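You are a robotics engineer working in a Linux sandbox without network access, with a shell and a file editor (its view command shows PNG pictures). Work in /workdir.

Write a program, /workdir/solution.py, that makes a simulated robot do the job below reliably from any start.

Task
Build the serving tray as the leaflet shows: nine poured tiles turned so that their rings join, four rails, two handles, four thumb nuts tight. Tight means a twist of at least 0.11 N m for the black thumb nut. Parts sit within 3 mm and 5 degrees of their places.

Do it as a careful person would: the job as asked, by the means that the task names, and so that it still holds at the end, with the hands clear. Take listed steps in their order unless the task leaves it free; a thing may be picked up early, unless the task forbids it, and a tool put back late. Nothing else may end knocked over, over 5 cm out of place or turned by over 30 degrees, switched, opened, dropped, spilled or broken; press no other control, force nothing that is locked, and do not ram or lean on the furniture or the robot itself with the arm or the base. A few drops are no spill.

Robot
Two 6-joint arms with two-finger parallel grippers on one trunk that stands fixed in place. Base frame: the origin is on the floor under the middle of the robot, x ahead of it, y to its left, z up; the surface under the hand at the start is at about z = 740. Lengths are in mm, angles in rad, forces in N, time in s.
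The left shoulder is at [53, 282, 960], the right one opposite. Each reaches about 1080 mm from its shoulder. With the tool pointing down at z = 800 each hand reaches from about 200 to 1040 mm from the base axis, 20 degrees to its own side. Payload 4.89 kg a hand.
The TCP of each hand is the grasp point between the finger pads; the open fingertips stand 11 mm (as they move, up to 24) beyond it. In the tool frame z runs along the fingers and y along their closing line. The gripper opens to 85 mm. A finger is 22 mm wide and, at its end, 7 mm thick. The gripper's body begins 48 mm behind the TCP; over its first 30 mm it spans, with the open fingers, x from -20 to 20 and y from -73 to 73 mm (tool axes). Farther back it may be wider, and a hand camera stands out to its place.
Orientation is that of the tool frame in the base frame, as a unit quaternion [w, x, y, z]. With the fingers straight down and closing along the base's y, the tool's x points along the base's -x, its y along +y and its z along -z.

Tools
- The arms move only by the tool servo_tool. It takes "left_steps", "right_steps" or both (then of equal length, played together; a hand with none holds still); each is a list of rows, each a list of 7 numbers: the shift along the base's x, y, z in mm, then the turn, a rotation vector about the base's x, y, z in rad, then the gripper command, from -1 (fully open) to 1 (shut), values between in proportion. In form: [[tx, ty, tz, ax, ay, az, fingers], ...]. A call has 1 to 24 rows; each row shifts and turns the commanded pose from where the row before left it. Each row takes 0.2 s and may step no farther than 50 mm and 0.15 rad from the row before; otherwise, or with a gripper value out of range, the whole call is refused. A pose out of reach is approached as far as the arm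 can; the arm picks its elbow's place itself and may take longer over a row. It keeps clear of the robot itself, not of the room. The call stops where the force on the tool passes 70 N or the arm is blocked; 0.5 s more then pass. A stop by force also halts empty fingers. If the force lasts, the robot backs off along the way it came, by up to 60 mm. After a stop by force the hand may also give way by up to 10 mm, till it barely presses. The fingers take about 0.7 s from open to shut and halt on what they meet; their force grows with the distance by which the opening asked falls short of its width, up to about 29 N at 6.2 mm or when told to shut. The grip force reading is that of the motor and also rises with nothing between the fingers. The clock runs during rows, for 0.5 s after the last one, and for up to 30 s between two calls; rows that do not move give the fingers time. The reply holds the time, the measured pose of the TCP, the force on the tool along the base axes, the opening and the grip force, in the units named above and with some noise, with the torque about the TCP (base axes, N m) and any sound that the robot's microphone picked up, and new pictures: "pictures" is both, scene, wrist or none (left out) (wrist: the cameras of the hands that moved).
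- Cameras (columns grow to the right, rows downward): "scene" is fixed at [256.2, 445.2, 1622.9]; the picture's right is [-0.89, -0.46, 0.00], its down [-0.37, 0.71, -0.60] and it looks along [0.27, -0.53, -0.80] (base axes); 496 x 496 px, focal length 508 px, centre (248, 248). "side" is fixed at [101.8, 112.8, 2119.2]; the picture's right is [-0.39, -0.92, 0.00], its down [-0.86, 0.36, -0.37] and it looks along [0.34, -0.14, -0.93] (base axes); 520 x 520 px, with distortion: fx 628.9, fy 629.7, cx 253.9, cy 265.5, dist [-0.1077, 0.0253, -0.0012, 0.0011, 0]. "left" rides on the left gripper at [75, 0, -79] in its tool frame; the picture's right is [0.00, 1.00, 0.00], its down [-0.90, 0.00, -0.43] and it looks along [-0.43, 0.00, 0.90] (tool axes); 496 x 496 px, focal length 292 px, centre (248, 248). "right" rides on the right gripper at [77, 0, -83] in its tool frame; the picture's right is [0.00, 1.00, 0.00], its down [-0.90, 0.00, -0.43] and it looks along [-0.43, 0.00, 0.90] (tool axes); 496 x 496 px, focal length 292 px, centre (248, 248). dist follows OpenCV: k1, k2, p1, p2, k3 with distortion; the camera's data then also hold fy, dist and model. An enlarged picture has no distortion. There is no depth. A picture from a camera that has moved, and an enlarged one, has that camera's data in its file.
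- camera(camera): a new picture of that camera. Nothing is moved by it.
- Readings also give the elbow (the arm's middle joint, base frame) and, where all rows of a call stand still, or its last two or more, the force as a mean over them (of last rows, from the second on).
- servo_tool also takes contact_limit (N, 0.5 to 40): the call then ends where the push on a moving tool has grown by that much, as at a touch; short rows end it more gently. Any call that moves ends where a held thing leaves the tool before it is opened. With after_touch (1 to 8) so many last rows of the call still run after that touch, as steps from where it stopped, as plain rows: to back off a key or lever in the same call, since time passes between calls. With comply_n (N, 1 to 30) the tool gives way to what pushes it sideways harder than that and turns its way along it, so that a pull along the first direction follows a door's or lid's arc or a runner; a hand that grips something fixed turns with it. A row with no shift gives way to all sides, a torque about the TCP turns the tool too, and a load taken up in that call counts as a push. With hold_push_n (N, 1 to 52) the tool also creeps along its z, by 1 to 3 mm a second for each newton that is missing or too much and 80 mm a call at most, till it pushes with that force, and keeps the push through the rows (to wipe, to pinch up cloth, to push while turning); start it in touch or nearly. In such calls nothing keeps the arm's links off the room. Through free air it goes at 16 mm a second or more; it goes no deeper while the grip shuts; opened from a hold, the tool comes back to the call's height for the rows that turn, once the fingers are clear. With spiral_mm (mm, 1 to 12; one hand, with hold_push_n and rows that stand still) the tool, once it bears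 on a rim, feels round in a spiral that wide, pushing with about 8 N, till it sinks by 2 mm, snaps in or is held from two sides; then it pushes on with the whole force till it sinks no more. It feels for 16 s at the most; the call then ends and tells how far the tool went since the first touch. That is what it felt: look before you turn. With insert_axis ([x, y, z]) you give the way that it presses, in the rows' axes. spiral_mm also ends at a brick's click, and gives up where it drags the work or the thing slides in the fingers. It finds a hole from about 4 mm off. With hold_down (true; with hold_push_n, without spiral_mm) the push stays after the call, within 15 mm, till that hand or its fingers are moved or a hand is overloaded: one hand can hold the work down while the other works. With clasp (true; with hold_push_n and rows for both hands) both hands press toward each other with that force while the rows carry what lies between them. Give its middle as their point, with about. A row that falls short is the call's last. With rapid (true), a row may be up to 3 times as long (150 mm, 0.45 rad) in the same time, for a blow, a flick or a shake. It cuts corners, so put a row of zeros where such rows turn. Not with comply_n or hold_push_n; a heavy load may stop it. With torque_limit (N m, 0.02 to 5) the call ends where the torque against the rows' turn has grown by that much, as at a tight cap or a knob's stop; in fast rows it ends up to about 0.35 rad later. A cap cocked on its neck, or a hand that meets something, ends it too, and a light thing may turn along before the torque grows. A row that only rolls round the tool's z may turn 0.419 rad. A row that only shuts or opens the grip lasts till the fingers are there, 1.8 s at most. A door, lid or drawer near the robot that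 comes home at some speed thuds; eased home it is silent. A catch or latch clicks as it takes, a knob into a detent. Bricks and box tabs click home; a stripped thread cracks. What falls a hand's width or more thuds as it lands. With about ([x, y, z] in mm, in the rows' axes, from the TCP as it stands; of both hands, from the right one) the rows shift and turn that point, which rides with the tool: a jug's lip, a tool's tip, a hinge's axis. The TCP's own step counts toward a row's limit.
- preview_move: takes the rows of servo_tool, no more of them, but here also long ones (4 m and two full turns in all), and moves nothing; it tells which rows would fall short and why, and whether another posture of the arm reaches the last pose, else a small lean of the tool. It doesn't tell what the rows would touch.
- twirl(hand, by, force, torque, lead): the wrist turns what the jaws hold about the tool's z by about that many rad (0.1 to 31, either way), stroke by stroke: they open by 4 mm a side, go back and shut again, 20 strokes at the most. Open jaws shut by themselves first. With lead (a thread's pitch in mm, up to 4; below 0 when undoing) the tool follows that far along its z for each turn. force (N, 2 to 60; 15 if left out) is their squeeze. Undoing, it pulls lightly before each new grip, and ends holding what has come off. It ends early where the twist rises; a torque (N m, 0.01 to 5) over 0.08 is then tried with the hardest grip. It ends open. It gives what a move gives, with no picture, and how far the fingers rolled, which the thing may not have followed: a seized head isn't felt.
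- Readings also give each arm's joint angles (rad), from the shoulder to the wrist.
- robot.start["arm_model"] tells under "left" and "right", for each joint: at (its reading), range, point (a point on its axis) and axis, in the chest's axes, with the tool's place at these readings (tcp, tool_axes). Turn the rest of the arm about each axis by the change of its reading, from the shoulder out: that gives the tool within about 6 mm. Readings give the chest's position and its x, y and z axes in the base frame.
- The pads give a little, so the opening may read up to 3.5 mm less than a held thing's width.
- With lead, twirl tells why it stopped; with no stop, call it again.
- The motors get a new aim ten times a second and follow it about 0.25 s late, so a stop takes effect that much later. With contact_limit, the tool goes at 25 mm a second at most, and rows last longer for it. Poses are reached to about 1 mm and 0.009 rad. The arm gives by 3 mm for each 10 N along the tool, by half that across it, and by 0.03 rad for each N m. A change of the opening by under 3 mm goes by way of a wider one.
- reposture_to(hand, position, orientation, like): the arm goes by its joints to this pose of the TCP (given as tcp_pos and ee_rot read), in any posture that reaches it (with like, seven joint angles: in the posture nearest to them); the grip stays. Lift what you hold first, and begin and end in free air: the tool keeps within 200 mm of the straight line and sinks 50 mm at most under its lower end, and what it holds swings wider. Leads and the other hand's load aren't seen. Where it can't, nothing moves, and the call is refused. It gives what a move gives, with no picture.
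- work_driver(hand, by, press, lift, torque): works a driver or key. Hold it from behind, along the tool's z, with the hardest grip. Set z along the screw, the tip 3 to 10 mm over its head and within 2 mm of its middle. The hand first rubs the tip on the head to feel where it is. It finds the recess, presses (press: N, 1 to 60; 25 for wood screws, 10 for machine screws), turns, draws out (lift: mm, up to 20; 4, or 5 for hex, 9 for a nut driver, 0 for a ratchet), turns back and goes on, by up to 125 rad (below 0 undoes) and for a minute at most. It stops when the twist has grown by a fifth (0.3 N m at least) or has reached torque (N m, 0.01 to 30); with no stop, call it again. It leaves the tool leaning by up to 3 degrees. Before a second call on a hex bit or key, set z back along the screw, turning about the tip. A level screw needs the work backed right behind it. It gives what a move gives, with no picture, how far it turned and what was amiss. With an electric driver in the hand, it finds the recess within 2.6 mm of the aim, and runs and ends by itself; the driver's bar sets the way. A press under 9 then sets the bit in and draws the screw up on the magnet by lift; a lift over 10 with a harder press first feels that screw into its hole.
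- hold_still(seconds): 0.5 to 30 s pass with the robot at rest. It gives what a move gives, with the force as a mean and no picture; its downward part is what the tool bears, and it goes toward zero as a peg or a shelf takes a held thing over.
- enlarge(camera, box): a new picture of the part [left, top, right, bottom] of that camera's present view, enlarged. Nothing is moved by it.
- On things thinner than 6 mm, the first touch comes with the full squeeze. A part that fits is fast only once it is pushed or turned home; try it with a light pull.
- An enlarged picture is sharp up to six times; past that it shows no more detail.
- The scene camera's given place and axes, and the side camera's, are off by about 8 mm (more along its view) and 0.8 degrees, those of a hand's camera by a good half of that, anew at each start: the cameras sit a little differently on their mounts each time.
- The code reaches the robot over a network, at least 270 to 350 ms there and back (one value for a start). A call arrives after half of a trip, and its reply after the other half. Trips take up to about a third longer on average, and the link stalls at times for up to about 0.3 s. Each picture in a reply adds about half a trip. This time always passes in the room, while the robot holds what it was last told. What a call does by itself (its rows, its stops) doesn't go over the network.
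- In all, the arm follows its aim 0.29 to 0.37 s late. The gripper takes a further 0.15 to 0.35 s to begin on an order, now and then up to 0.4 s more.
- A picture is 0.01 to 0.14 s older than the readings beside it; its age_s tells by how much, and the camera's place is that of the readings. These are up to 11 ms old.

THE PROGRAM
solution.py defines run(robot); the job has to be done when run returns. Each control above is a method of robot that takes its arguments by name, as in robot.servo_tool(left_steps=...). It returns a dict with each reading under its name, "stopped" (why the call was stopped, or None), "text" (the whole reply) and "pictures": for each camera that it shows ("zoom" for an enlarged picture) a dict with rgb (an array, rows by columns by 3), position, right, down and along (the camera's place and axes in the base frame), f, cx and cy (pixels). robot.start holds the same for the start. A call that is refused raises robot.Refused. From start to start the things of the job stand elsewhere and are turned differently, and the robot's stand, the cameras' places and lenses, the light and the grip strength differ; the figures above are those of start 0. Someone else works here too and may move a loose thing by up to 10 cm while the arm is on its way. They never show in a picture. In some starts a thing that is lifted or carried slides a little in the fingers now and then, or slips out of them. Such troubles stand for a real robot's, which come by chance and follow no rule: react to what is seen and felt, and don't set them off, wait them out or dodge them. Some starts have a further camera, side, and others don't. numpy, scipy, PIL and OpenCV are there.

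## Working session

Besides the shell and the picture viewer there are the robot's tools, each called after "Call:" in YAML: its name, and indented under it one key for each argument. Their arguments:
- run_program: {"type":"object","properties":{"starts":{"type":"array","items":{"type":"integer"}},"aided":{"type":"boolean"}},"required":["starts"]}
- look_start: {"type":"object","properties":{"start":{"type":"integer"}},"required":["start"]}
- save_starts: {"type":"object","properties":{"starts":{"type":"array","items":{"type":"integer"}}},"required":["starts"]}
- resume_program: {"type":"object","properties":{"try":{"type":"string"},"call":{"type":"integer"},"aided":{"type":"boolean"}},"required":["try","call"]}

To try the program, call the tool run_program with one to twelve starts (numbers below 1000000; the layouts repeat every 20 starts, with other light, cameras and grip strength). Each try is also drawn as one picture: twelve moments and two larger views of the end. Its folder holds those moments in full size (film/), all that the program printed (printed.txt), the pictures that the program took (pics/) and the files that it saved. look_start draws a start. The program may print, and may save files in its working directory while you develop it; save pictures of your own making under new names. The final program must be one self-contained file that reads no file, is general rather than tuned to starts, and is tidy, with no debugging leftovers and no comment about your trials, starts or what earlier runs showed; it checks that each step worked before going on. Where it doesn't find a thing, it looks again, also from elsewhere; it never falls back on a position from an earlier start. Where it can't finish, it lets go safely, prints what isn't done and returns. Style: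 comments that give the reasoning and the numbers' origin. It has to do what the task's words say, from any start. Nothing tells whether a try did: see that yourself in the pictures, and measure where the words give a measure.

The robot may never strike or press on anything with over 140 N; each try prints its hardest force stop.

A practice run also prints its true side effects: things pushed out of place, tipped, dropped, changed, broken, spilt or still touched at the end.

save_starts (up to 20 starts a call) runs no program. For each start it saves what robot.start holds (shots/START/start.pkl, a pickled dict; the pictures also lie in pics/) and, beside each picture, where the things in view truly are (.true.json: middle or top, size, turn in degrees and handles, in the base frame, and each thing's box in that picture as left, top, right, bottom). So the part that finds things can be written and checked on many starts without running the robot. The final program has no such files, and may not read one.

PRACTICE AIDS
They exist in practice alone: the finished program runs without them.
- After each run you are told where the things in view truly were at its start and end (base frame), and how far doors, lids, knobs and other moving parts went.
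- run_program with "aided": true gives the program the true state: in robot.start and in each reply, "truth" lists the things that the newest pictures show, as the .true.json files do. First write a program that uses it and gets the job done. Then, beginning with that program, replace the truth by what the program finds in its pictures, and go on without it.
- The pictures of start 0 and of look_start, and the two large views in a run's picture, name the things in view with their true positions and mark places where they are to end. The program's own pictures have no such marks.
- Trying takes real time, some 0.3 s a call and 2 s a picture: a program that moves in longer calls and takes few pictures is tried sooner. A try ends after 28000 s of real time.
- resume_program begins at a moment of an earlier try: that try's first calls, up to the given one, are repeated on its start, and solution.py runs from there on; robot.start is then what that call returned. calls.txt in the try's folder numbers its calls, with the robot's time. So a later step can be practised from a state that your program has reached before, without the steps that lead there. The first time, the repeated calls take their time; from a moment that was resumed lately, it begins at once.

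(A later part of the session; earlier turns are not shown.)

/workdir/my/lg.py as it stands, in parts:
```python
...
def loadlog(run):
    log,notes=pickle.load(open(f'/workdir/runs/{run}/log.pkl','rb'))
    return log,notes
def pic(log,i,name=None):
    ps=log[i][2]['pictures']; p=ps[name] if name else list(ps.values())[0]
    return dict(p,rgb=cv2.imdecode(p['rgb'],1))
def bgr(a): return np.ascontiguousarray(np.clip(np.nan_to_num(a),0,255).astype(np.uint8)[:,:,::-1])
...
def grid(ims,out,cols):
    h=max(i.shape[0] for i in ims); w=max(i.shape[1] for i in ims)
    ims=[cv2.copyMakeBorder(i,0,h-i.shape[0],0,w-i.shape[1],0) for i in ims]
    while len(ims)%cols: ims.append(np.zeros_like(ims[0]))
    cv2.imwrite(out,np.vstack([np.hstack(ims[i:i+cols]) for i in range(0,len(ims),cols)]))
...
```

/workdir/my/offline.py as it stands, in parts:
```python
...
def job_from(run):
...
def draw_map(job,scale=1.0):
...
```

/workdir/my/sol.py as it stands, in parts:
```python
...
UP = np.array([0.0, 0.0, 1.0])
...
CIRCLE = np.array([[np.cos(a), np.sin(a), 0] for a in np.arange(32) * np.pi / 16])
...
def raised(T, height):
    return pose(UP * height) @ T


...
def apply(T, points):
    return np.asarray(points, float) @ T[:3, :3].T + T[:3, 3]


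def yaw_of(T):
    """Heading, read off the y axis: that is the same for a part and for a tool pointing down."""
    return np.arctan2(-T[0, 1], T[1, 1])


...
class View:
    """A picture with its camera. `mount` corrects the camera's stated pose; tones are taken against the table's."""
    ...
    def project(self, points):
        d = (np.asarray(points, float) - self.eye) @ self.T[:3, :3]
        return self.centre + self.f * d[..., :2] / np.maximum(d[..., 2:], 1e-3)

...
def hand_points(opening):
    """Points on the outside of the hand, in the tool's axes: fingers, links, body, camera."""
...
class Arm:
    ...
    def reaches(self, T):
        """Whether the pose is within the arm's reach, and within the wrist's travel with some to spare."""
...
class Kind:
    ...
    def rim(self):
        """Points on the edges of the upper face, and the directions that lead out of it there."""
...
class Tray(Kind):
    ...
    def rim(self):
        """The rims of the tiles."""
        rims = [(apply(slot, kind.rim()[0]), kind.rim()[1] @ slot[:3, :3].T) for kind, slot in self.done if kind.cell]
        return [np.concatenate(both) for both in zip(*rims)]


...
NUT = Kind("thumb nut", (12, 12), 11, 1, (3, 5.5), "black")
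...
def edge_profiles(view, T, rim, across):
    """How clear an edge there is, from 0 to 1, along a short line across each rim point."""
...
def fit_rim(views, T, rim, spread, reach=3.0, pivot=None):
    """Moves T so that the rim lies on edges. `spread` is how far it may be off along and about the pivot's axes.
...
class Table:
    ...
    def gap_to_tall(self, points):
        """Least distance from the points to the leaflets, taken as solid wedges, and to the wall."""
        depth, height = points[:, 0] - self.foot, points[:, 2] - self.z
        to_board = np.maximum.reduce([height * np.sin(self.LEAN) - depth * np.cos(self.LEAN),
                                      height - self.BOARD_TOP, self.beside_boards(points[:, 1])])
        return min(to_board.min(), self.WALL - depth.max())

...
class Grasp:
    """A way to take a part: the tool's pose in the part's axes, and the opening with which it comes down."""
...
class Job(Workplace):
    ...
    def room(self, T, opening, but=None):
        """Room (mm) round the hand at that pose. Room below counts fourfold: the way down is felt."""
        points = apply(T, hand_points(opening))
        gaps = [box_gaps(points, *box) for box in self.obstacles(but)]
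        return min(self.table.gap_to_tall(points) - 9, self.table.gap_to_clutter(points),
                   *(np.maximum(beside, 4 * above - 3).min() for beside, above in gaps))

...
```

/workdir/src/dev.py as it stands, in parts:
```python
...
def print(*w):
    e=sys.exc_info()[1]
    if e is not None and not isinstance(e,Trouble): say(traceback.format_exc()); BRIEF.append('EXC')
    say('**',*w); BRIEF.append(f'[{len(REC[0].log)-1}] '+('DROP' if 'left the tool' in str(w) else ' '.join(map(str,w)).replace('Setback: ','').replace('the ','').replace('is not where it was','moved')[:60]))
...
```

```bash
cd /workdir; sed -n '/^\[48[0-9] /,$p' runs/021_start79/dev.txt | cut -c1-170 | head -90; echo; sed -n '/^\[43[0-9] /,$p' runs/021_start85/dev.txt | cut -c1-170 | head -40; grep STOCK runs/021_start85/dev.txt
```

```text
[480 1212s]     move tighten free off [-0.5  0.1 -0.2] F [-0.03  0.19  0.  ] M [-0.01 -0.03  0.02] w 31.1
[481 1254s]     twirl 12.566370614359172 -> [738.0, 48.5, 804.5] 35.3 [0.0, 0.0, -0.03] fingers rolled: 12.566; strokes: 5
[482 1257s]     move tighten free off [ 0.   0.2 -1.5] F [-0.24 -0.08  0.15] M [0.02 0.04 0.02] w 35.3
[483 1308s]     twirl 12.566370614359172 -> [738.2, 48.1, 801.3] 35.3 [0.02, 0.03, 0.01] fingers rolled: 12.566; strokes: 5
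[484 1309s]     move tighten free off [0.1 0.4 0.7] F [-0.11  0.08  0.1 ] M [0.01 0.02 0.01] w 35.3
[485 1360s]     twirl 12.566370614359172 -> [737.4, 48.6, 800.8] 35.3 [-0.02, -0.01, -0.02] fingers rolled: 12.566; strokes: 5
[486 1361s]     move tighten free off [ 0.  -0.2  0.6] F [ 0.32 -0.12  0.16] M [ 0.03  0.04 -0.01] w 35.3
[487 1374s]     twirl 12.566370614359172 -> [737.9, 49.5, 800.1] 35.3 [0.02, -0.01, 0.02] fingers rolled: 0.157; strokes: 2; stopped: the twist at the wrist rose to the t
[491 1381s]     climb look_at_base base [0. 0. 0.] [-0.  0.  0.] 0.82
[491 1381s]     rim look_at_base tray [-0.2 -0.3  0. ] [-0.  -0.  -0.1] g0.96 
[491 1381s]     rim sits thumb nut [-0.  -0.2 -0.4] [-0.4  0.8 -0. ] g0.85 like 0.59
[491 1381s]     misfit [0.2 0.4]
[494 1395s]     climb look_at_base base [ 0. -1.  0.] [0.  0.  0.6] 0.84
[494 1395s]     rim look_at_base tray [-0.3  0.5  0. ] [-0.  -0.  -0.5] g0.97 
[496 1400s]     rim look_at_studs stud [-0.2  0.1 -0. ] [ 0. -0. -0.] g0.64 
[496 1400s] PICK thumb nut left [902. 427. 740.] yaw -72 tilt 0 tips 3 open 36 room 13.1
[498 1406s]     rim pick thumb nut [0.4 0.1 0. ] [-0.   0.  -0.3] g0.38 like 0.95
[498 1406s] ** Setback: the thumb nut is not where it was.
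[498 1406s]   RECOVER
[501 1415s]     climb look_at_base base [ 0. -0.  0.] [-0. -0.  0.] 0.84
[501 1415s]     rim look_at_base tray [ 0.1 -0.3  0. ] [-0.  -0.  -0.1] g0.98 
[501 1415s]   SEARCH
[503 1421s]   EXAMINE
[507 1430s]     body thumb nut [901.1 427.1 740.2] roll 0 pitch -7 [[0.89, 0.11, 0.0], [0.94, 0.06, 0.0]]
[507 1430s]     rim examine thumb nut [-0.2 -0.1  0.4] [-11.7   3.    0.2] g0.41 like 0.93
[507 1430s]     rim examine thumb nut [-0.6 -0.1  0.4] [-2.7 -4.5 -0.3] g0.44 like 0.93
[507 1430s]   examined True thumb nut [901.8 427.1 739.9] tilt 0 roll 0 on table True
[509 1440s]     rim look_at_studs stud [-0.3 -0.3 -0. ] [ 0.  0. -0.] g0.64 
[509 1440s] PICK thumb nut left [902. 427. 740.] yaw -60 tilt 0 tips 3 open 36 room 13.5
[511 1447s]     rim pick thumb nut [0.1 0.1 0. ] [-0.   0.  -0.3] g0.41 like 0.95
[511 1447s] ** Setback: the thumb nut is not where it was.
[511 1447s]   RECOVER
[514 1454s]     climb look_at_base base [0. 0. 0.] [0. 0. 0.] 0.85
[514 1454s]     rim look_at_base tray [ 0.1 -0.1  0. ] [ 0. -0. -0.] g0.98 
[514 1454s]   SEARCH
[516 1460s]   EXAMINE
[520 1469s]     body thumb nut [901.2 426.8 740.2] roll -6 pitch -3 [[0.89, 0.11, 0.01], [0.95, 0.05, 0.01]]
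[520 1469s]     rim examine thumb nut [ 0.5 -0.6  0.1] [-10.8  -6.1  -0.6] g0.39 like 0.92
[520 1469s]     rim examine thumb nut [ 0.2  0.6 -0.3] [ 7.1 -4.5 -0.2] g0.43 like 0.93
[520 1469s]   examined True thumb nut [901.8 427.1 739.9] tilt 0 roll 0 on table True
[522 1481s]     rim look_at_studs stud [-0.1 -0.  -0. ] [ 0.  0. -0.] g0.61 
[522 1481s] PICK thumb nut left [902. 427. 740.] yaw -96 tilt 0 tips 3 open 36 room 13.4
[525 1488s]     rim pick thumb nut [ 0.5 -0.3  0. ] [ 0.   0.  -0.2] g0.41 like 0.93
[525 1488s] ** Setback: the thumb nut is not where it was.
[525 1488s]   RECOVER
[529 1499s]     climb look_at_base base [-0.  0. -0.] [-0.  0. -0.] 0.84
[529 1499s]     rim look_at_base tray [ 0.1 -0.4  0. ] [0. 0. 0.] g0.99 
[529 1499s]   SEARCH
[531 1505s]   EXAMINE
[535 1514s]     body thumb nut [901.3 426.3 740.2] roll -6 pitch -5 [[0.89, 0.11, 0.01], [0.93, 0.07, 0.0]]
[535 1514s]     rim examine thumb nut [-0.3 -0.5 -0.3] [-9.4  5.5  0.5] g0.39 like 0.92
[535 1514s]     rim examine thumb nut [ 0.3  0.6 -0.3] [ 6.4 -4.2 -0. ] g0.44 like 0.93
[535 1514s]   examined True thumb nut [901.8 426.9 739.9] tilt 0 roll 0 on table True
[537 1525s]     rim look_at_studs stud [-0.4 -0.1 -0. ] [ 0. -0. -0.] g0.64 
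[537 1525s] PICK thumb nut left [902. 427. 740.] yaw -75 tilt 0 tips 3 open 36 room 13.2
[540 1532s]     rim pick thumb nut [ 0.5 -0.2  0. ] [ 0.   0.  -0.4] g0.41 like 0.95
[540 1532s] ** Setback: the thumb nut is not where it was.
[540 1532s]   RECOVER
[543 1541s]     climb look_at_base base [0. 0. 0.] [0. 0. 0.] 0.85
[543 1541s]     rim look_at_base tray [-0.  -0.3  0. ] [ 0. -0. -0.] g0.99 
[543 1541s]   SEARCH
[545 1546s]   EXAMINE
[549 1555s]     body thumb nut [901.  427.1 740.1] roll -3 pitch -7 [[0.95, 0.05, 0.01], [0.93, 0.07, 0.0]]
[549 1555s]     rim examine thumb nut [ 0.4 -0.9 -0.1] [-11.   -5.9  -0.7] g0.43 like 0.92
[549 1555s]     rim examine thumb nut [ 0.2  0.4 -0.2] [ 6.4 -3.8  0.1] g0.45 like 0.93
[549 1555s]   examined True thumb nut [901.7 427.1 739.9] tilt 0 roll 0 on table True
[551 1565s]     rim look_at_studs stud [-0.3  0.2  0. ] [0. 0. 0.] g0.61 
[551 1565s] PICK thumb nut left [902. 427. 740.] yaw -84 tilt 0 tips 3 open 30 room 13.4
[554 1573s]     rim pick thumb nut [0.3 0.1 0. ] [-0.   0.  -0.4] g0.36 like 0.94
[554 1573s] ** Setback: the thumb nut is not where it was.
[554 1573s]   RECOVER
[557 1582s]     climb look_at_base base [ 0.  0. -0.] [-0. -0. -0.] 0.84
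[557 1582s]     rim look_at_base tray [-0.  -0.3  0. ] [-0.  0. -0.] g0.98 
[557 1582s]   SEARCH
[559 1588s]   EXAMINE
[563 1596s]     body thumb nut [902.7 427.2 750.8] roll 173 pitch -2 [[0.92, 0.08, 0.01], [0.95, 0.05, 0.0]]
[563 1596s]     rim examine thumb nut [-0.4 -0.6 -0.1] [-12.1   3.9   0. ] g0.43 like 0.92
[563 1596s]     rim examine thumb nut [ 0.1 -0.2 -0.1] [-1.7 -6.2  0.1] g0.41 like 0.93
[563 1596s]   examined True thumb nut [902.  427.  739.9] tilt 0 roll 0 on table True
[565 1608s]     rim look_at_studs stud [-0.4 -0.3  0. ] [0. 0. 0.] g0.62 
[565 1608s] PICK thumb nut left [902. 427. 740.] yaw -47 tilt 0 tips 3 open 36 room 4.3
[567 1614s]     rim pick thumb nut [ 0.4 -0.   0. ] [-0.   0.  -0.3] g0.33 like 0.95
[567 1614s] ** Setback: the thumb nut is not where it was.
[567 1614s]   RECOVER
[570 1621s]     climb look_at_base base [ 0. -1.  0.] [0.  0.  0.6] 0.85
[570 1621s]     rim look_at_base tray [-0.   0.3  0. ] [ 0.  -0.  -0.5] g0.98 
[570 1621s]   SEARCH
[572 1626s]   EXAMINE
[576 1635s]     body thumb nut [901.1 426.5 740.1] roll -6 pitch -5 [[0.91, 0.09, 0.01], [0.93, 0.07, 0.0]]
[576 1635s]     rim examine thumb nut [-0.3 -0.5 -0.1] [-10.3   5.3   0.2] g0.43 like 0.92

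[430 1278s]     move screw_on STOP ow 7 (left hand): the force on the tool changed by as much as w off [ 0.4 -0.1  1.1] F [0.4 0.3 0.5] M [0.   0.01 0.01] w 23.4
[430 1278s]     down True 6.6 calls 0
[431 1280s]   TIGHTEN
[432 1282s]     move tighten free off [0.  0.4 1.4] F [ 0.04  0.1  -0.01] M [-0.01 -0.02  0.  ] w 32.0
[433 1325s]     twirl 12.566370614359172 -> [622.1, 130.0, 805.8] 36.1 [0.02, 0.01, 0.01] fingers rolled: 12.566; strokes: 5
[434 1326s]     move tighten free off [0.6 0.2 0.5] F [-0.19  0.23 -0.25] M [0.02 0.01 0.03] w 35.4
[435 1377s]     twirl 12.566370614359172 -> [622.5, 129.8, 802.9] 35.4 [0.02, 0.01, 0.02] fingers rolled: 12.566; strokes: 5
[436 1379s]     move tighten free off [-0.2  0.6 -0.5] F [-0.1   0.17  0.07] M [ 0.02  0.02 -0.01] w 35.4
[437 1430s]     twirl 12.566370614359172 -> [622.0, 129.9, 800.0] 35.4 [-0.04, 0.02, 0.01] fingers rolled: 12.566; strokes: 5
[438 1432s]     move tighten free off [0.9 0.6 0.1] F [-0.08  0.15  0.02] M [ 0.02  0.03 -0.01] w 35.4
[439 1445s]     twirl 12.566370614359172 -> [621.8, 129.2, 799.9] 35.4 [0.01, 0.0, 0.02] fingers rolled: 0.157; strokes: 2; stopped: the twist at the wrist rose to the to
[443 1452s]     climb look_at_base base [ 0. -0. -0.] [ 0.  0. -0.] 0.84
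[443 1452s]     rim look_at_base tray [-0.3  0.3  0. ] [-0. -0.  0.] g0.99 
[443 1452s]     rim sits thumb nut [0.2 0.3 0.8] [-0.   0.6  0. ] g0.86 like 0.59
[443 1452s]     misfit [0.4 0.8]
[443 1452s]   MAKE_WAY
[443 1452s]   DRAG
[443 1452s] ** Setback: the thumb nut cannot be got at.
[443 1452s]   RECOVER
[446 1460s]     climb look_at_base base [-0. -0.  0.] [-0. -0.  0.] 0.84
[446 1460s]     rim look_at_base tray [ 0.1 -0.   0. ] [-0. -0. -0.] g0.99 
[446 1460s]   MAKE_WAY
[446 1460s]   DRAG
[446 1460s] ** Setback: the thumb nut cannot be got at.
[446 1460s]   RECOVER
[449 1465s]     climb look_at_base base [0. 0. 0.] [ 0. -0.  0.] 0.84
[449 1465s]     rim look_at_base tray [0.1 0.1 0. ] [-0. -0. -0.] g1.00 
[449 1465s]   MAKE_WAY
[449 1465s]   DRAG
[449 1465s] ** Setback: the thumb nut cannot be got at.
[449 1465s]   RECOVER
[452 1471s]     climb look_at_base base [0. 0. 0.] [0. 0. 0.] 0.84
[452 1471s]     rim look_at_base tray [-0.1  0.1  0. ] [-0.  0. -0.] g1.00 
[452 1471s]   MAKE_WAY
[452 1471s]   DRAG
[452 1471s] ** Setback: the thumb nut cannot be got at.
[452 1471s]   RECOVER
[455 1477s]     climb look_at_base base [-0. -1.  0.] [-0. -0. -0.] 0.84
[455 1477s]     rim look_at_base tray [-0.2  0.7  0. ] [ 0.  0. -0.] g1.00 
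[455 1477s]   MAKE_WAY
[64 160s] STOCK base [709.41  32.89 751.78] -2.3 foot 891.0 {'middle tile': [0.92], 'edge tile': [0.94, 0.93, 0.93, 0.93], 'corner tile': [0.93, 0.93, 0.92, 0.91], 'lower rail': [0.88, 0.78], 'upper rail': [0.87, 0.85], 'handle': [0.93, 0.89], 'thumb nut': [0.96, 0.96, 0.92, 0.78]}
```

View /workdir/runs/021_start85/film.png

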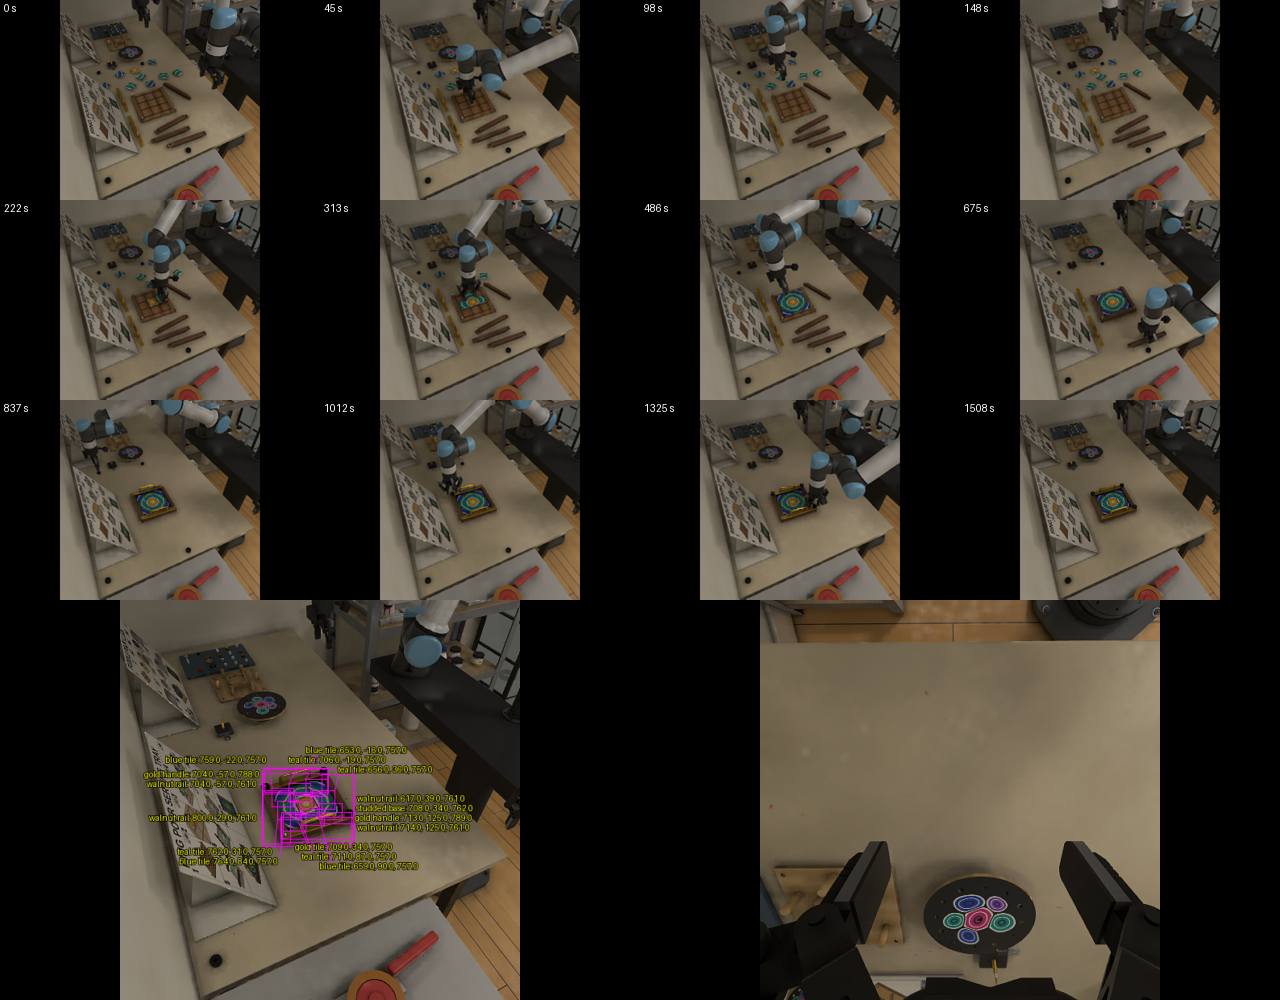

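```bash
cd /workdir && python3 my/show.py 3 420 021_start79:498,503,505,507,511,525 && cat > /tmp/t3.py <<'EOF'
import sys; sys.path.insert(0,'/workdir/my')
from offline import *
for run in ('021_start85','021_start79'):
    job=job_from(run); t=job.table
    print(run,t.foot,t.left,t.right,t.front,[p.T[:2,3].round() for p in job.loose if p.kind is NUT], t.y[t.boards].max())
    cv2.imwrite(f'/workdir/my/map_{run}.png',draw_map(job,0.7))
job=job_from('021_start85')
nut=max((p for p in job.loose if p.kind is NUT),key=lambda p:p.T[0,3]); arm=job.arms[0]
print(arm.root)
for lean in (0,.25,-.25,.5,-.5):
  for a in np.arange(12)*np.pi/6:
    g=Grasp(NUT,a,3,3,lean); T=nut.T@g.T
    print(lean,round(np.degrees(yaw_of(T))),arm.reaches(T),arm.reaches(raised(T,60)),round(job.room(T,g.opening,nut),1),round(job.table.gap_to_tall(apply(T,hand_points(g.opening))),1),round(apply(T, hand_points(24))[:, 2].min()-job.table.z,1))
EOF
python3 /tmp/t3.py
```

```text
021_start85 891.0 408.0 -549.0 300.0 [array([ 628., -341.]), array([ 929., -371.]), array([672., 367.]), array([1049.,  344.])] 282.0
021_start79 840.0 507.0 -444.0 249.0 [array([962., 414.]), array([883., 453.]), array([ 577., -126.]), array([ 829., -124.])] 357.0
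[ 59.9 420.  960. ]
0 -59 False False -36.8 -27.8 3.0
0 -29 False False -20.4 -11.4 3.0
0 1 False False -16.6 -7.6 3.0
0 31 False False -21.4 -12.4 3.0
0 61 False False -37.2 -28.2 3.0
0 91 False False -35.8 -26.8 3.0
0 121 False False -45.8 -36.8 3.0
0 151 False False -74.9 -65.9 3.0
0 -179 False False -76.9 -67.9 3.0
0 -149 False False -74.1 -65.1 3.0
0 -119 False False -43.9 -34.9 3.0
0 -89 False False -35.8 -26.8 3.0
0.25 -59 False False -50.3 -41.3 3.0
0.25 -29 False False -73.9 -64.9 3.0
0.25 1 False False -82.6 -73.6 3.0
0.25 31 False False -73.0 -64.0 3.0
0.25 61 False False -49.0 -40.0 3.0
0.25 91 False False -35.7 -26.7 3.0
0.25 121 False False -36.9 -27.9 3.0
0.25 151 False False -59.6 -50.6 3.0
0.25 -179 False False -59.4 -50.4 3.0
0.25 -149 False False -59.1 -50.1 3.0
0.25 -119 False False -35.4 -26.4 3.0
0.25 -89 False False -36.0 -27.0 3.0
-0.25 -59 False False -31.4 -22.4 3.0
-0.25 -29 False False -11.1 -2.1 3.0
-0.25 1 False False -11.6 -2.6 3.0
-0.25 31 False False -12.3 -3.3 3.0
-0.25 61 False False -32.0 -23.0 3.0
-0.25 91 False False -36.0 -27.0 3.0
-0.25 121 False False -57.7 -48.7 3.0
-0.25 151 False False -95.2 -86.2 3.0
-0.25 -179 False False -100.2 -91.2 3.0
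-0.25 -149 False False -94.2 -85.2 3.0
-0.25 -119 False False -55.4 -46.4 3.0
-0.25 -89 False False -35.7 -26.7 3.0
0.5 -59 False False -85.8 -76.8 3.0
0.5 -29 False False -132.7 -123.7 3.0
0.5 1 False False -149.7 -140.7 3.0
0.5 31 False False -131.1 -122.1 3.0
0.5 61 False False -83.1 -74.1 3.0
0.5 91 False False -35.5 -26.5 3.0
0.5 121 False False -21.6 -12.6 3.0
0.5 151 True True -32.7 -23.7 3.0
0.5 -179 False False -28.5 -19.5 3.0
0.5 -149 True True -32.5 -23.5 3.0
0.5 -119 False False -22.6 -13.6 3.0
0.5 -89 False False -36.3 -27.3 3.0
-0.5 -59 False False -21.6 -12.6 3.0
-0.5 -29 True True -1.2 7.8 3.0
-0.5 1 True True -11.9 -2.9 3.0
-0.5 31 True True -12.0 -3.0 3.0
-0.5 61 False False -22.6 -13.6 3.0
-0.5 91 False False -36.3 -27.3 3.0
-0.5 121 False False -85.8 -76.8 3.0
-0.5 151 False False -132.7 -123.7 3.0
-0.5 -179 False False -149.7 -140.7 3.0
-0.5 -149 False False -131.1 -122.1 3.0
-0.5 -119 False False -83.1 -74.1 3.0
-0.5 -89 False False -35.5 -26.5 3.0
```

View /workdir/my/o.png

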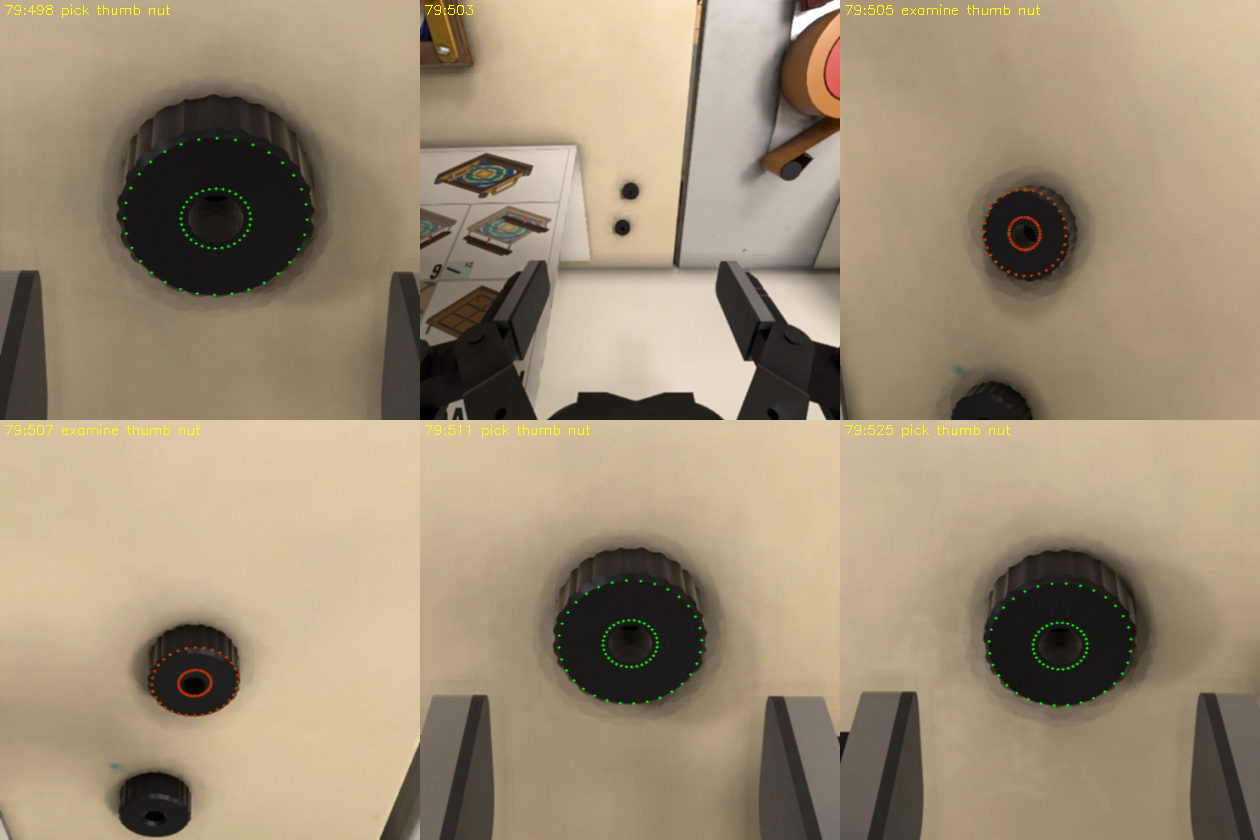

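```bash
cd /workdir && grep -n "rim pick thumb\|check_hold thumb\|DROP\|left the tool\|examined True thumb" runs/021_start79/dev.txt | cut -c1-140 | head -20; grep -h "rim pick thumb" runs/0[12]*/dev.txt | sed -E 's/.* g([0-9.]+) .*/\1/' | sort -n | awk '{printf "%s ",$1}'; echo;  grep -h "rim check_hold thumb" runs/0[12]*/dev.txt | sed -E 's/.* g([0-9.]+) .*/\1/' | sort -n | awk '{printf "%s ",$1}'; echo;  grep -h "rim sits thumb" runs/0[12]*/dev.txt | sed -E 's/.* g([0-9.]+) .*/\1/' | sort -n | awk '{printf "%s ",$1}'
```

```text
114:[200 437s]     move go STOP ow 15 (right hand): the held thing left the tool; the commanded off [-57.9  17.1  23.7] F [ 0.3  0.1 -0.7] M
115:[200 437s] ** Setback: the right arm was stopped (stopped in row 15 (right hand): the held thing left the tool; the commanded pose is no
130:[218 476s]     move go STOP ow 5 (right hand): the held thing left the tool; the commanded  off [-76.3  18.7  24.9] F [ 0.3  0.  -0.6] M
131:[218 476s] ** Setback: the right arm was stopped (stopped in row 5 (right hand): the held thing left the tool; the commanded pose is now
146:[236 515s]     move go STOP ow 10 (right hand): the held thing left the tool; the commanded off [-6.3  1.7 24.8] F [ 0.5 -0.2 -0.4] M [0
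147:[236 515s] ** Setback: the right arm was stopped (stopped in row 10 (right hand): the held thing left the tool; the commanded pose is no
316:[421 929s]     rim pick thumb nut [ 0.3 -0.1  0. ] [ 0.  -0.  -0.3] g0.75 like 0.91
321:[426 940s]     rim check_hold thumb nut [-0.4  0.2 -0.4] [-0.  -0.6  0. ] g0.97 
322:[426 940s]     rim check_hold thumb nut [ 0.1  0.2 -1. ] [-0.  -0.3  0. ] g0.98 
341:[447 1132s]     rim pick thumb nut [-0.4  1.1 -0. ] [ 0.  -0.  -0.2] g0.75 like 0.92
346:[451 1141s]     move go STOP ow 9 (left hand): the held thing left the tool; the commanded p off [ 99.9 226.   20.7] F [ 1.8  0.7 -1.1] 
347:[451 1141s] ** Setback: the left arm was stopped (stopped in row 9 (left hand): the held thing left the tool; the commanded pose is now 
357:[461 1164s]   examined True thumb nut [901.9 427.  739.9] tilt 0 roll 0 on table True
362:[468 1187s]     rim pick thumb nut [-0.4  0.9  0. ] [ 0.  -0.  -0.7] g0.75 like 0.89
367:[473 1199s]     rim check_hold thumb nut [-0.8  0.2 -0.5] [-0.  -0.6 -0. ] g0.95 
368:[473 1199s]     rim check_hold thumb nut [-0.3  0.2 -1. ] [-0.  -0.3  0. ] g0.95 
389:[498 1406s]     rim pick thumb nut [0.4 0.1 0. ] [-0.   0.  -0.3] g0.38 like 0.95
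399:[507 1430s]   examined True thumb nut [901.8 427.1 739.9] tilt 0 roll 0 on table True
402:[511 1447s]     rim pick thumb nut [0.1 0.1 0. ] [-0.   0.  -0.3] g0.41 like 0.95
412:[520 1469s]   examined True thumb nut [901.8 427.1 739.9] tilt 0 roll 0 on table True
0.00 0.19 0.23 0.30 0.31 0.31 0.31 0.33 0.33 0.36 0.36 0.38 0.38 0.39 0.41 0.41 0.41 0.41 0.41 0.41 0.61 0.62 0.64 0.67 0.67 0.67 0.70 0.70 0.70 0.70 0.72 0.72 0.72 0.72 0.72 0.72 0.72 0.72 0.73 0.73 0.73 0.73 0.73 0.73 0.73 0.75 0.75 0.75 0.75 0.75 0.75 0.75 0.75 0.75 0.75 0.75 0.75 0.75 0.75 0.75 0.75 0.75 0.77 0.77 0.77 0.77 0.77 0.77 0.77 0.77 0.77 0.77 0.77 0.77 0.77 0.77 0.77 0.77 0.78 0.78 0.78 0.78 0.78 0.78 0.78 0.78 0.78 0.78 0.78 0.78 0.78 0.78 0.78 0.78 0.78 0.78 0.80 0.80 0.80 0.80 0.80 0.80 0.80 0.80 0.80 0.81 0.81 0.81 0.81 0.81 0.81 0.81 0.81 0.81 0.81 0.81 0.83 0.83 0.83 0.83 0.84 0.84 0.84 0.84 0.86 0.88 0.91 0.97 
0.56 0.78 0.80 0.80 0.81 0.81 0.81 0.83 0.83 0.83 0.83 0.83 0.83 0.83 0.83 0.83 0.84 0.84 0.84 0.84 0.84 0.84 0.84 0.84 0.84 0.84 0.86 0.86 0.86 0.86 0.86 0.86 0.86 0.86 0.88 0.88 0.88 0.88 0.88 0.88 0.88 0.88 0.88 0.88 0.89 0.89 0.89 0.89 0.89 0.89 0.89 0.91 0.91 0.91 0.91 0.91 0.91 0.91 0.92 0.92 0.92 0.92 0.92 0.92 0.92 0.94 0.94 0.94 0.94 0.94 0.94 0.94 0.94 0.94 0.95 0.95 0.95 0.95 0.95 0.95 0.95 0.95 0.95 0.95 0.95 0.95 0.95 0.95 0.95 0.95 0.95 0.95 0.95 0.95 0.95 0.95 0.95 0.95 0.95 0.95 0.95 0.95 0.95 0.95 0.97 0.97 0.97 0.97 0.97 0.97 0.97 0.97 0.97 0.97 0.97 0.97 0.97 0.97 0.97 0.97 0.97 0.97 0.97 0.97 0.97 0.97 0.97 0.97 0.97 0.97 0.97 0.97 0.97 0.97 0.97 0.98 0.98 0.98 0.98 0.98 0.98 0.98 0.98 0.98 0.98 0.98 0.98 0.98 0.98 0.98 0.98 0.98 0.98 0.98 0.98 0.98 0.98 0.98 0.98 0.98 0.98 0.98 0.98 0.98 0.98 0.98 0.98 0.98 1.00 1.00 1.00 1.00 1.00 1.00 1.00 1.00 1.00 1.00 1.00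 1.00 1.00 1.00 1.00 1.00 1.00 1.00 
0.68 0.70 0.72 0.73 0.74 0.74 0.74 0.75 0.76 0.76 0.77 0.77 0.77 0.79 0.80 0.80 0.80 0.80 0.81 0.81 0.81 0.81 0.81 0.81 0.81 0.82 0.82 0.84 0.84 0.85 0.86 0.88 0.88 0.89 0.89 0.91 
```

```bash
cd /workdir && grep "rim pick thumb" runs/0[12]*/dev.txt | grep -E "g0\.[0-6]" | cut -c1-130 | grep -v 021_start79; cat > /tmp/t4.py <<'EOF'
import sys; sys.path.insert(0,'/workdir/my')
from show import *
log,notes=loadlog('021_start79')
ims=[]
for i in (421,447,468,498,511,426):
    im=pic(log,i)['rgb'].astype(float); 
    n=[n for n in notes if isinstance(n,dict) and any(v[0]==i for v in n.get('views',[]))][-1]
    v=View(pic(log,i),n['views'][0][1]); u,w=v.project(apply(n['T'],[0,0,9])).astype(int)
    c=im[max(w-150,0):w+150,max(u-150,0):u+150]
    ims.append(cv2.resize(bgr(255*(c/160)**0.8),(420,420)))
grid(ims,'/workdir/my/o.png',3)
EOF
python3 /tmp/t4.py
```

```text
runs/017_start76/dev.txt:[428 1109s]     rim pick thumb nut [-0.   0.2  0. ] [ 0.  -0.  -0.5] g0.67 like 0.91
runs/017_start77/dev.txt:[1076 3169s]     rim pick thumb nut [-0.2  0.1  0. ] [-0.   0.  -0.1] g0.61 like 0.38
runs/017_start78/dev.txt:[426 1301s]     rim pick thumb nut [1.2 0.4 0. ] [-0.  0.  0.] g0.00 like -0.22
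runs/017_start78/dev.txt:[460 1546s]     rim pick thumb nut [-0.3  1.1  0. ] [-0.  -0.  -0.1] g0.67 like 0.92
runs/017_start85/dev.txt:[432 1183s]     rim pick thumb nut [ 0.6 -0.   0. ] [ 0.  -0.  -0.2] g0.62 like 0.89
runs/018_start76/dev.txt:[661 2007s]     rim pick thumb nut [ 5.7  1.5 -0. ] [-0.  0. -0.] g0.23 like 0.90
runs/018_start85/dev.txt:[582 1783s]     rim pick thumb nut [-0.2  0.1 -0. ] [-0.   0.  -0.1] g0.30 like 0.90
runs/018_start85/dev.txt:[595 1828s]     rim pick thumb nut [-0.5 -2.   0. ] [-0.  -0.  -0.1] g0.19 like 0.85
runs/020_start29/dev.txt:[1172 3107s]     rim pick thumb nut [0.9 0.9 0. ] [-0.  0.  0.] g0.64 like 0.91
runs/020_start31/dev.txt:[379 837s]     rim pick thumb nut [-0.2 -0.   0. ] [0.  0.  0.1] g0.67 like 0.89
```

View /workdir/my/o.png

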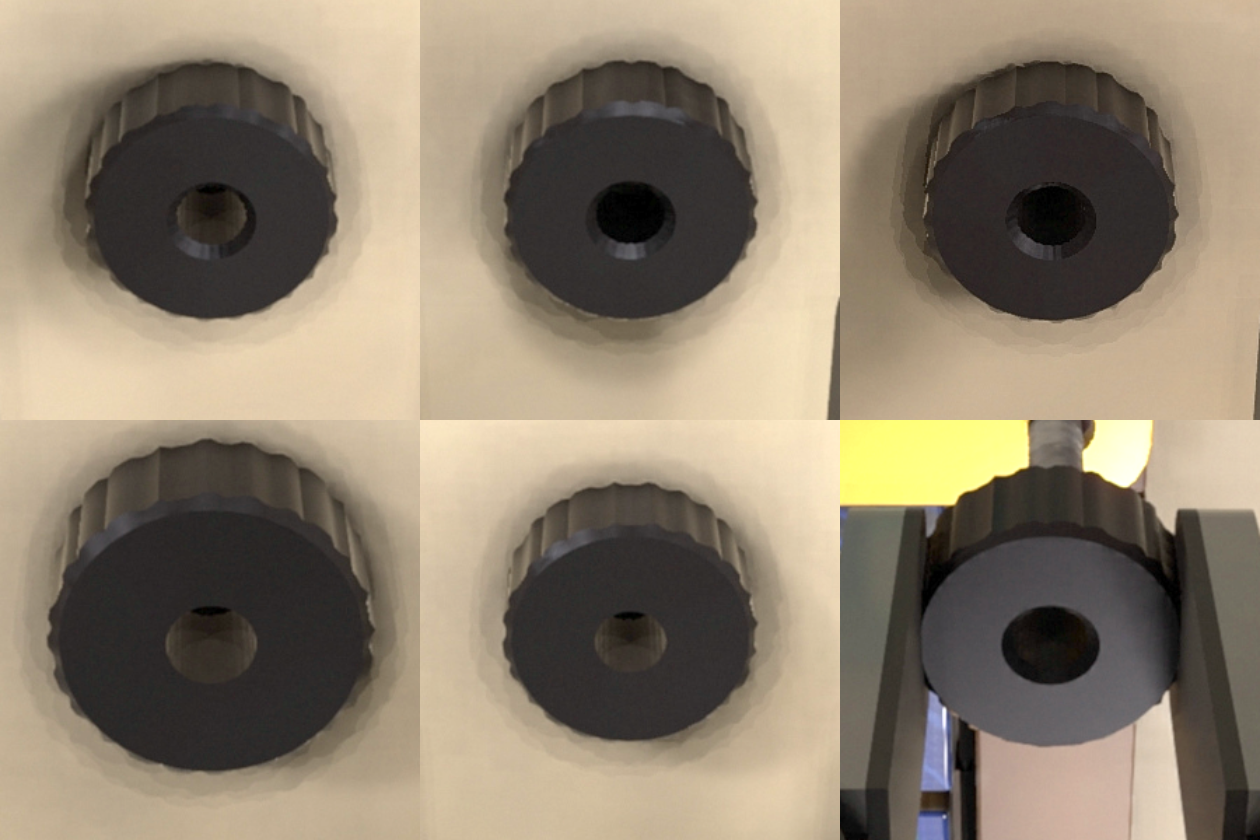

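```bash
cd /workdir && cat > /tmp/t5.py <<'EOF'
import sys; sys.path.insert(0,'/workdir/my')
from offline import *
UNDER=np.r_[11.4*CIRCLE,3.45*CIRCLE]+11*UP, np.r_[CIRCLE,CIRCLE]
SINK=4.35*CIRCLE+11*UP, CIRCLE
out=[]
for d in sorted(glob.glob('/workdir/runs/0*_start*')):
    run=d.split('/')[-1]
    if run<'017': continue
    try: log,notes=loadlog(run)
    except Exception: continue
    for n in notes:
        if isinstance(n,dict) and n['tag']=='pick' and n['kind']=='thumb nut':
            i,m=n['views'][0]; v=View(pic(log,i),m)
            a=fit_rim([v],n['T0'],NUT.rim(),n['spread'],6.0); b=fit_rim([v],n['T0'],UNDER,n['spread'],6.0)
            pa=edge_profiles(v,a[0],SINK,np.linspace(-1.3,1.3,33))[:,16]
            out.append((round(a[1],2),round(b[1],2),round((pa>0.4).mean(),2),round(pa.mean(),2),np.linalg.norm((a[0]-b[0])[:2,3]).round(1),run,i))
out.sort()
for o in out[:45]: print(*o)
print('min ring share of the rest',min(o[2] for o in out[45:]),min(o[3] for o in out[45:]))
job=job_from('021_start85')
nut=max((p for p in job.loose if p.kind is NUT),key=lambda p:p.T[0,3]); arm=job.arms[0]
for lean in (-.5,-.6,-.75,.5,.6,.75):
  for a in np.arange(36)*np.pi/18:
    g=Grasp(NUT,a,3,3,lean); T=nut.T@g.T
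    if arm.reaches(T) and arm.reaches(raised(T,60)) and job.room(T,g.opening,nut)>-3: print(lean,round(np.degrees(yaw_of(T))),round(job.room(T,g.opening,nut),1),round(apply(T, hand_points(24))[:, 2].min()-job.table.z,1))
EOF
python3 /tmp/t5.py
```

```text
0.0 0.0 0.0 0.05 0.7 017_start78 426
0.22 0.22 0.03 0.18 1.6 018_start85 595
0.25 0.22 0.16 0.24 0.8 018_start76 661
0.28 0.33 0.09 0.22 1.2 018_start85 582
0.33 0.8 0.0 0.1 0.0 021_start79 690
0.33 0.81 0.0 0.1 0.0 021_start79 663
0.34 0.8 0.0 0.09 0.0 021_start79 649
0.34 0.83 0.0 0.11 0.0 021_start79 567
0.36 0.84 0.0 0.08 0.1 021_start79 596
0.36 0.86 0.0 0.07 0.0 021_start79 498
0.36 0.86 0.0 0.08 0.0 021_start79 554
0.36 0.86 0.0 0.08 0.1 021_start79 636
0.38 0.8 0.0 0.09 0.1 021_start79 677
0.39 0.78 0.0 0.1 0.0 021_start79 609
0.39 0.89 0.0 0.1 0.0 021_start79 623
0.39 0.89 0.0 0.11 0.0 021_start79 581
0.39 0.91 0.0 0.07 0.0 021_start79 704
0.41 0.83 0.0 0.08 0.0 021_start79 511
0.41 0.89 0.0 0.09 0.0 021_start79 525
0.41 0.91 0.0 0.12 0.0 021_start79 540
0.62 0.44 0.59 0.5 0.1 017_start77 1076
0.64 0.53 0.66 0.57 0.1 017_start85 432
0.66 0.55 0.41 0.41 0.1 017_start78 460
0.67 0.44 0.84 0.65 1.0 017_start76 428
0.69 0.52 0.66 0.51 0.1 020_start29 1144
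0.69 0.55 0.91 0.68 0.9 020_start31 379
0.69 0.62 0.47 0.38 0.1 020_start29 1172
0.7 0.41 0.72 0.58 0.0 018_start85 559
0.7 0.47 0.81 0.65 1.0 017_start81 346
0.7 0.48 0.78 0.56 0.2 017_start84 447
0.72 0.41 0.91 0.67 1.0 017_start76 389
0.72 0.5 0.88 0.64 0.2 020_start29 823
0.72 0.53 0.75 0.56 0.1 020_start29 901
0.72 0.55 0.5 0.4 0.1 020_start27 918
0.73 0.39 0.94 0.71 0.1 021_start85 421
0.73 0.41 0.88 0.66 1.0 021_start79 468
0.73 0.41 0.94 0.72 0.1 018_start76 575
0.73 0.42 0.84 0.62 0.1 021_start75 420
0.73 0.45 0.78 0.57 0.0 017_start77 724
0.73 0.47 0.91 0.64 0.2 021_start83 392
0.73 0.48 0.78 0.58 0.1 021_start83 419
0.73 0.48 0.88 0.61 0.0 020_start29 1094
0.73 0.5 0.84 0.66 0.9 020_start29 926
0.73 0.58 0.47 0.42 0.1 021_start83 446
0.73 0.59 0.97 0.72 0.1 021_start75 502
min ring share of the rest 0.66 0.5
-0.5 -29 -1.2 3.0
-0.6 -39 1.3 3.0
-0.6 -29 2.5 3.0
-0.75 -39 3.9 3.0
-0.75 -29 5.8 3.0
-0.75 -19 -1.2 3.0
0.75 151 -2.7 3.0
0.75 161 -1.2 3.0
```

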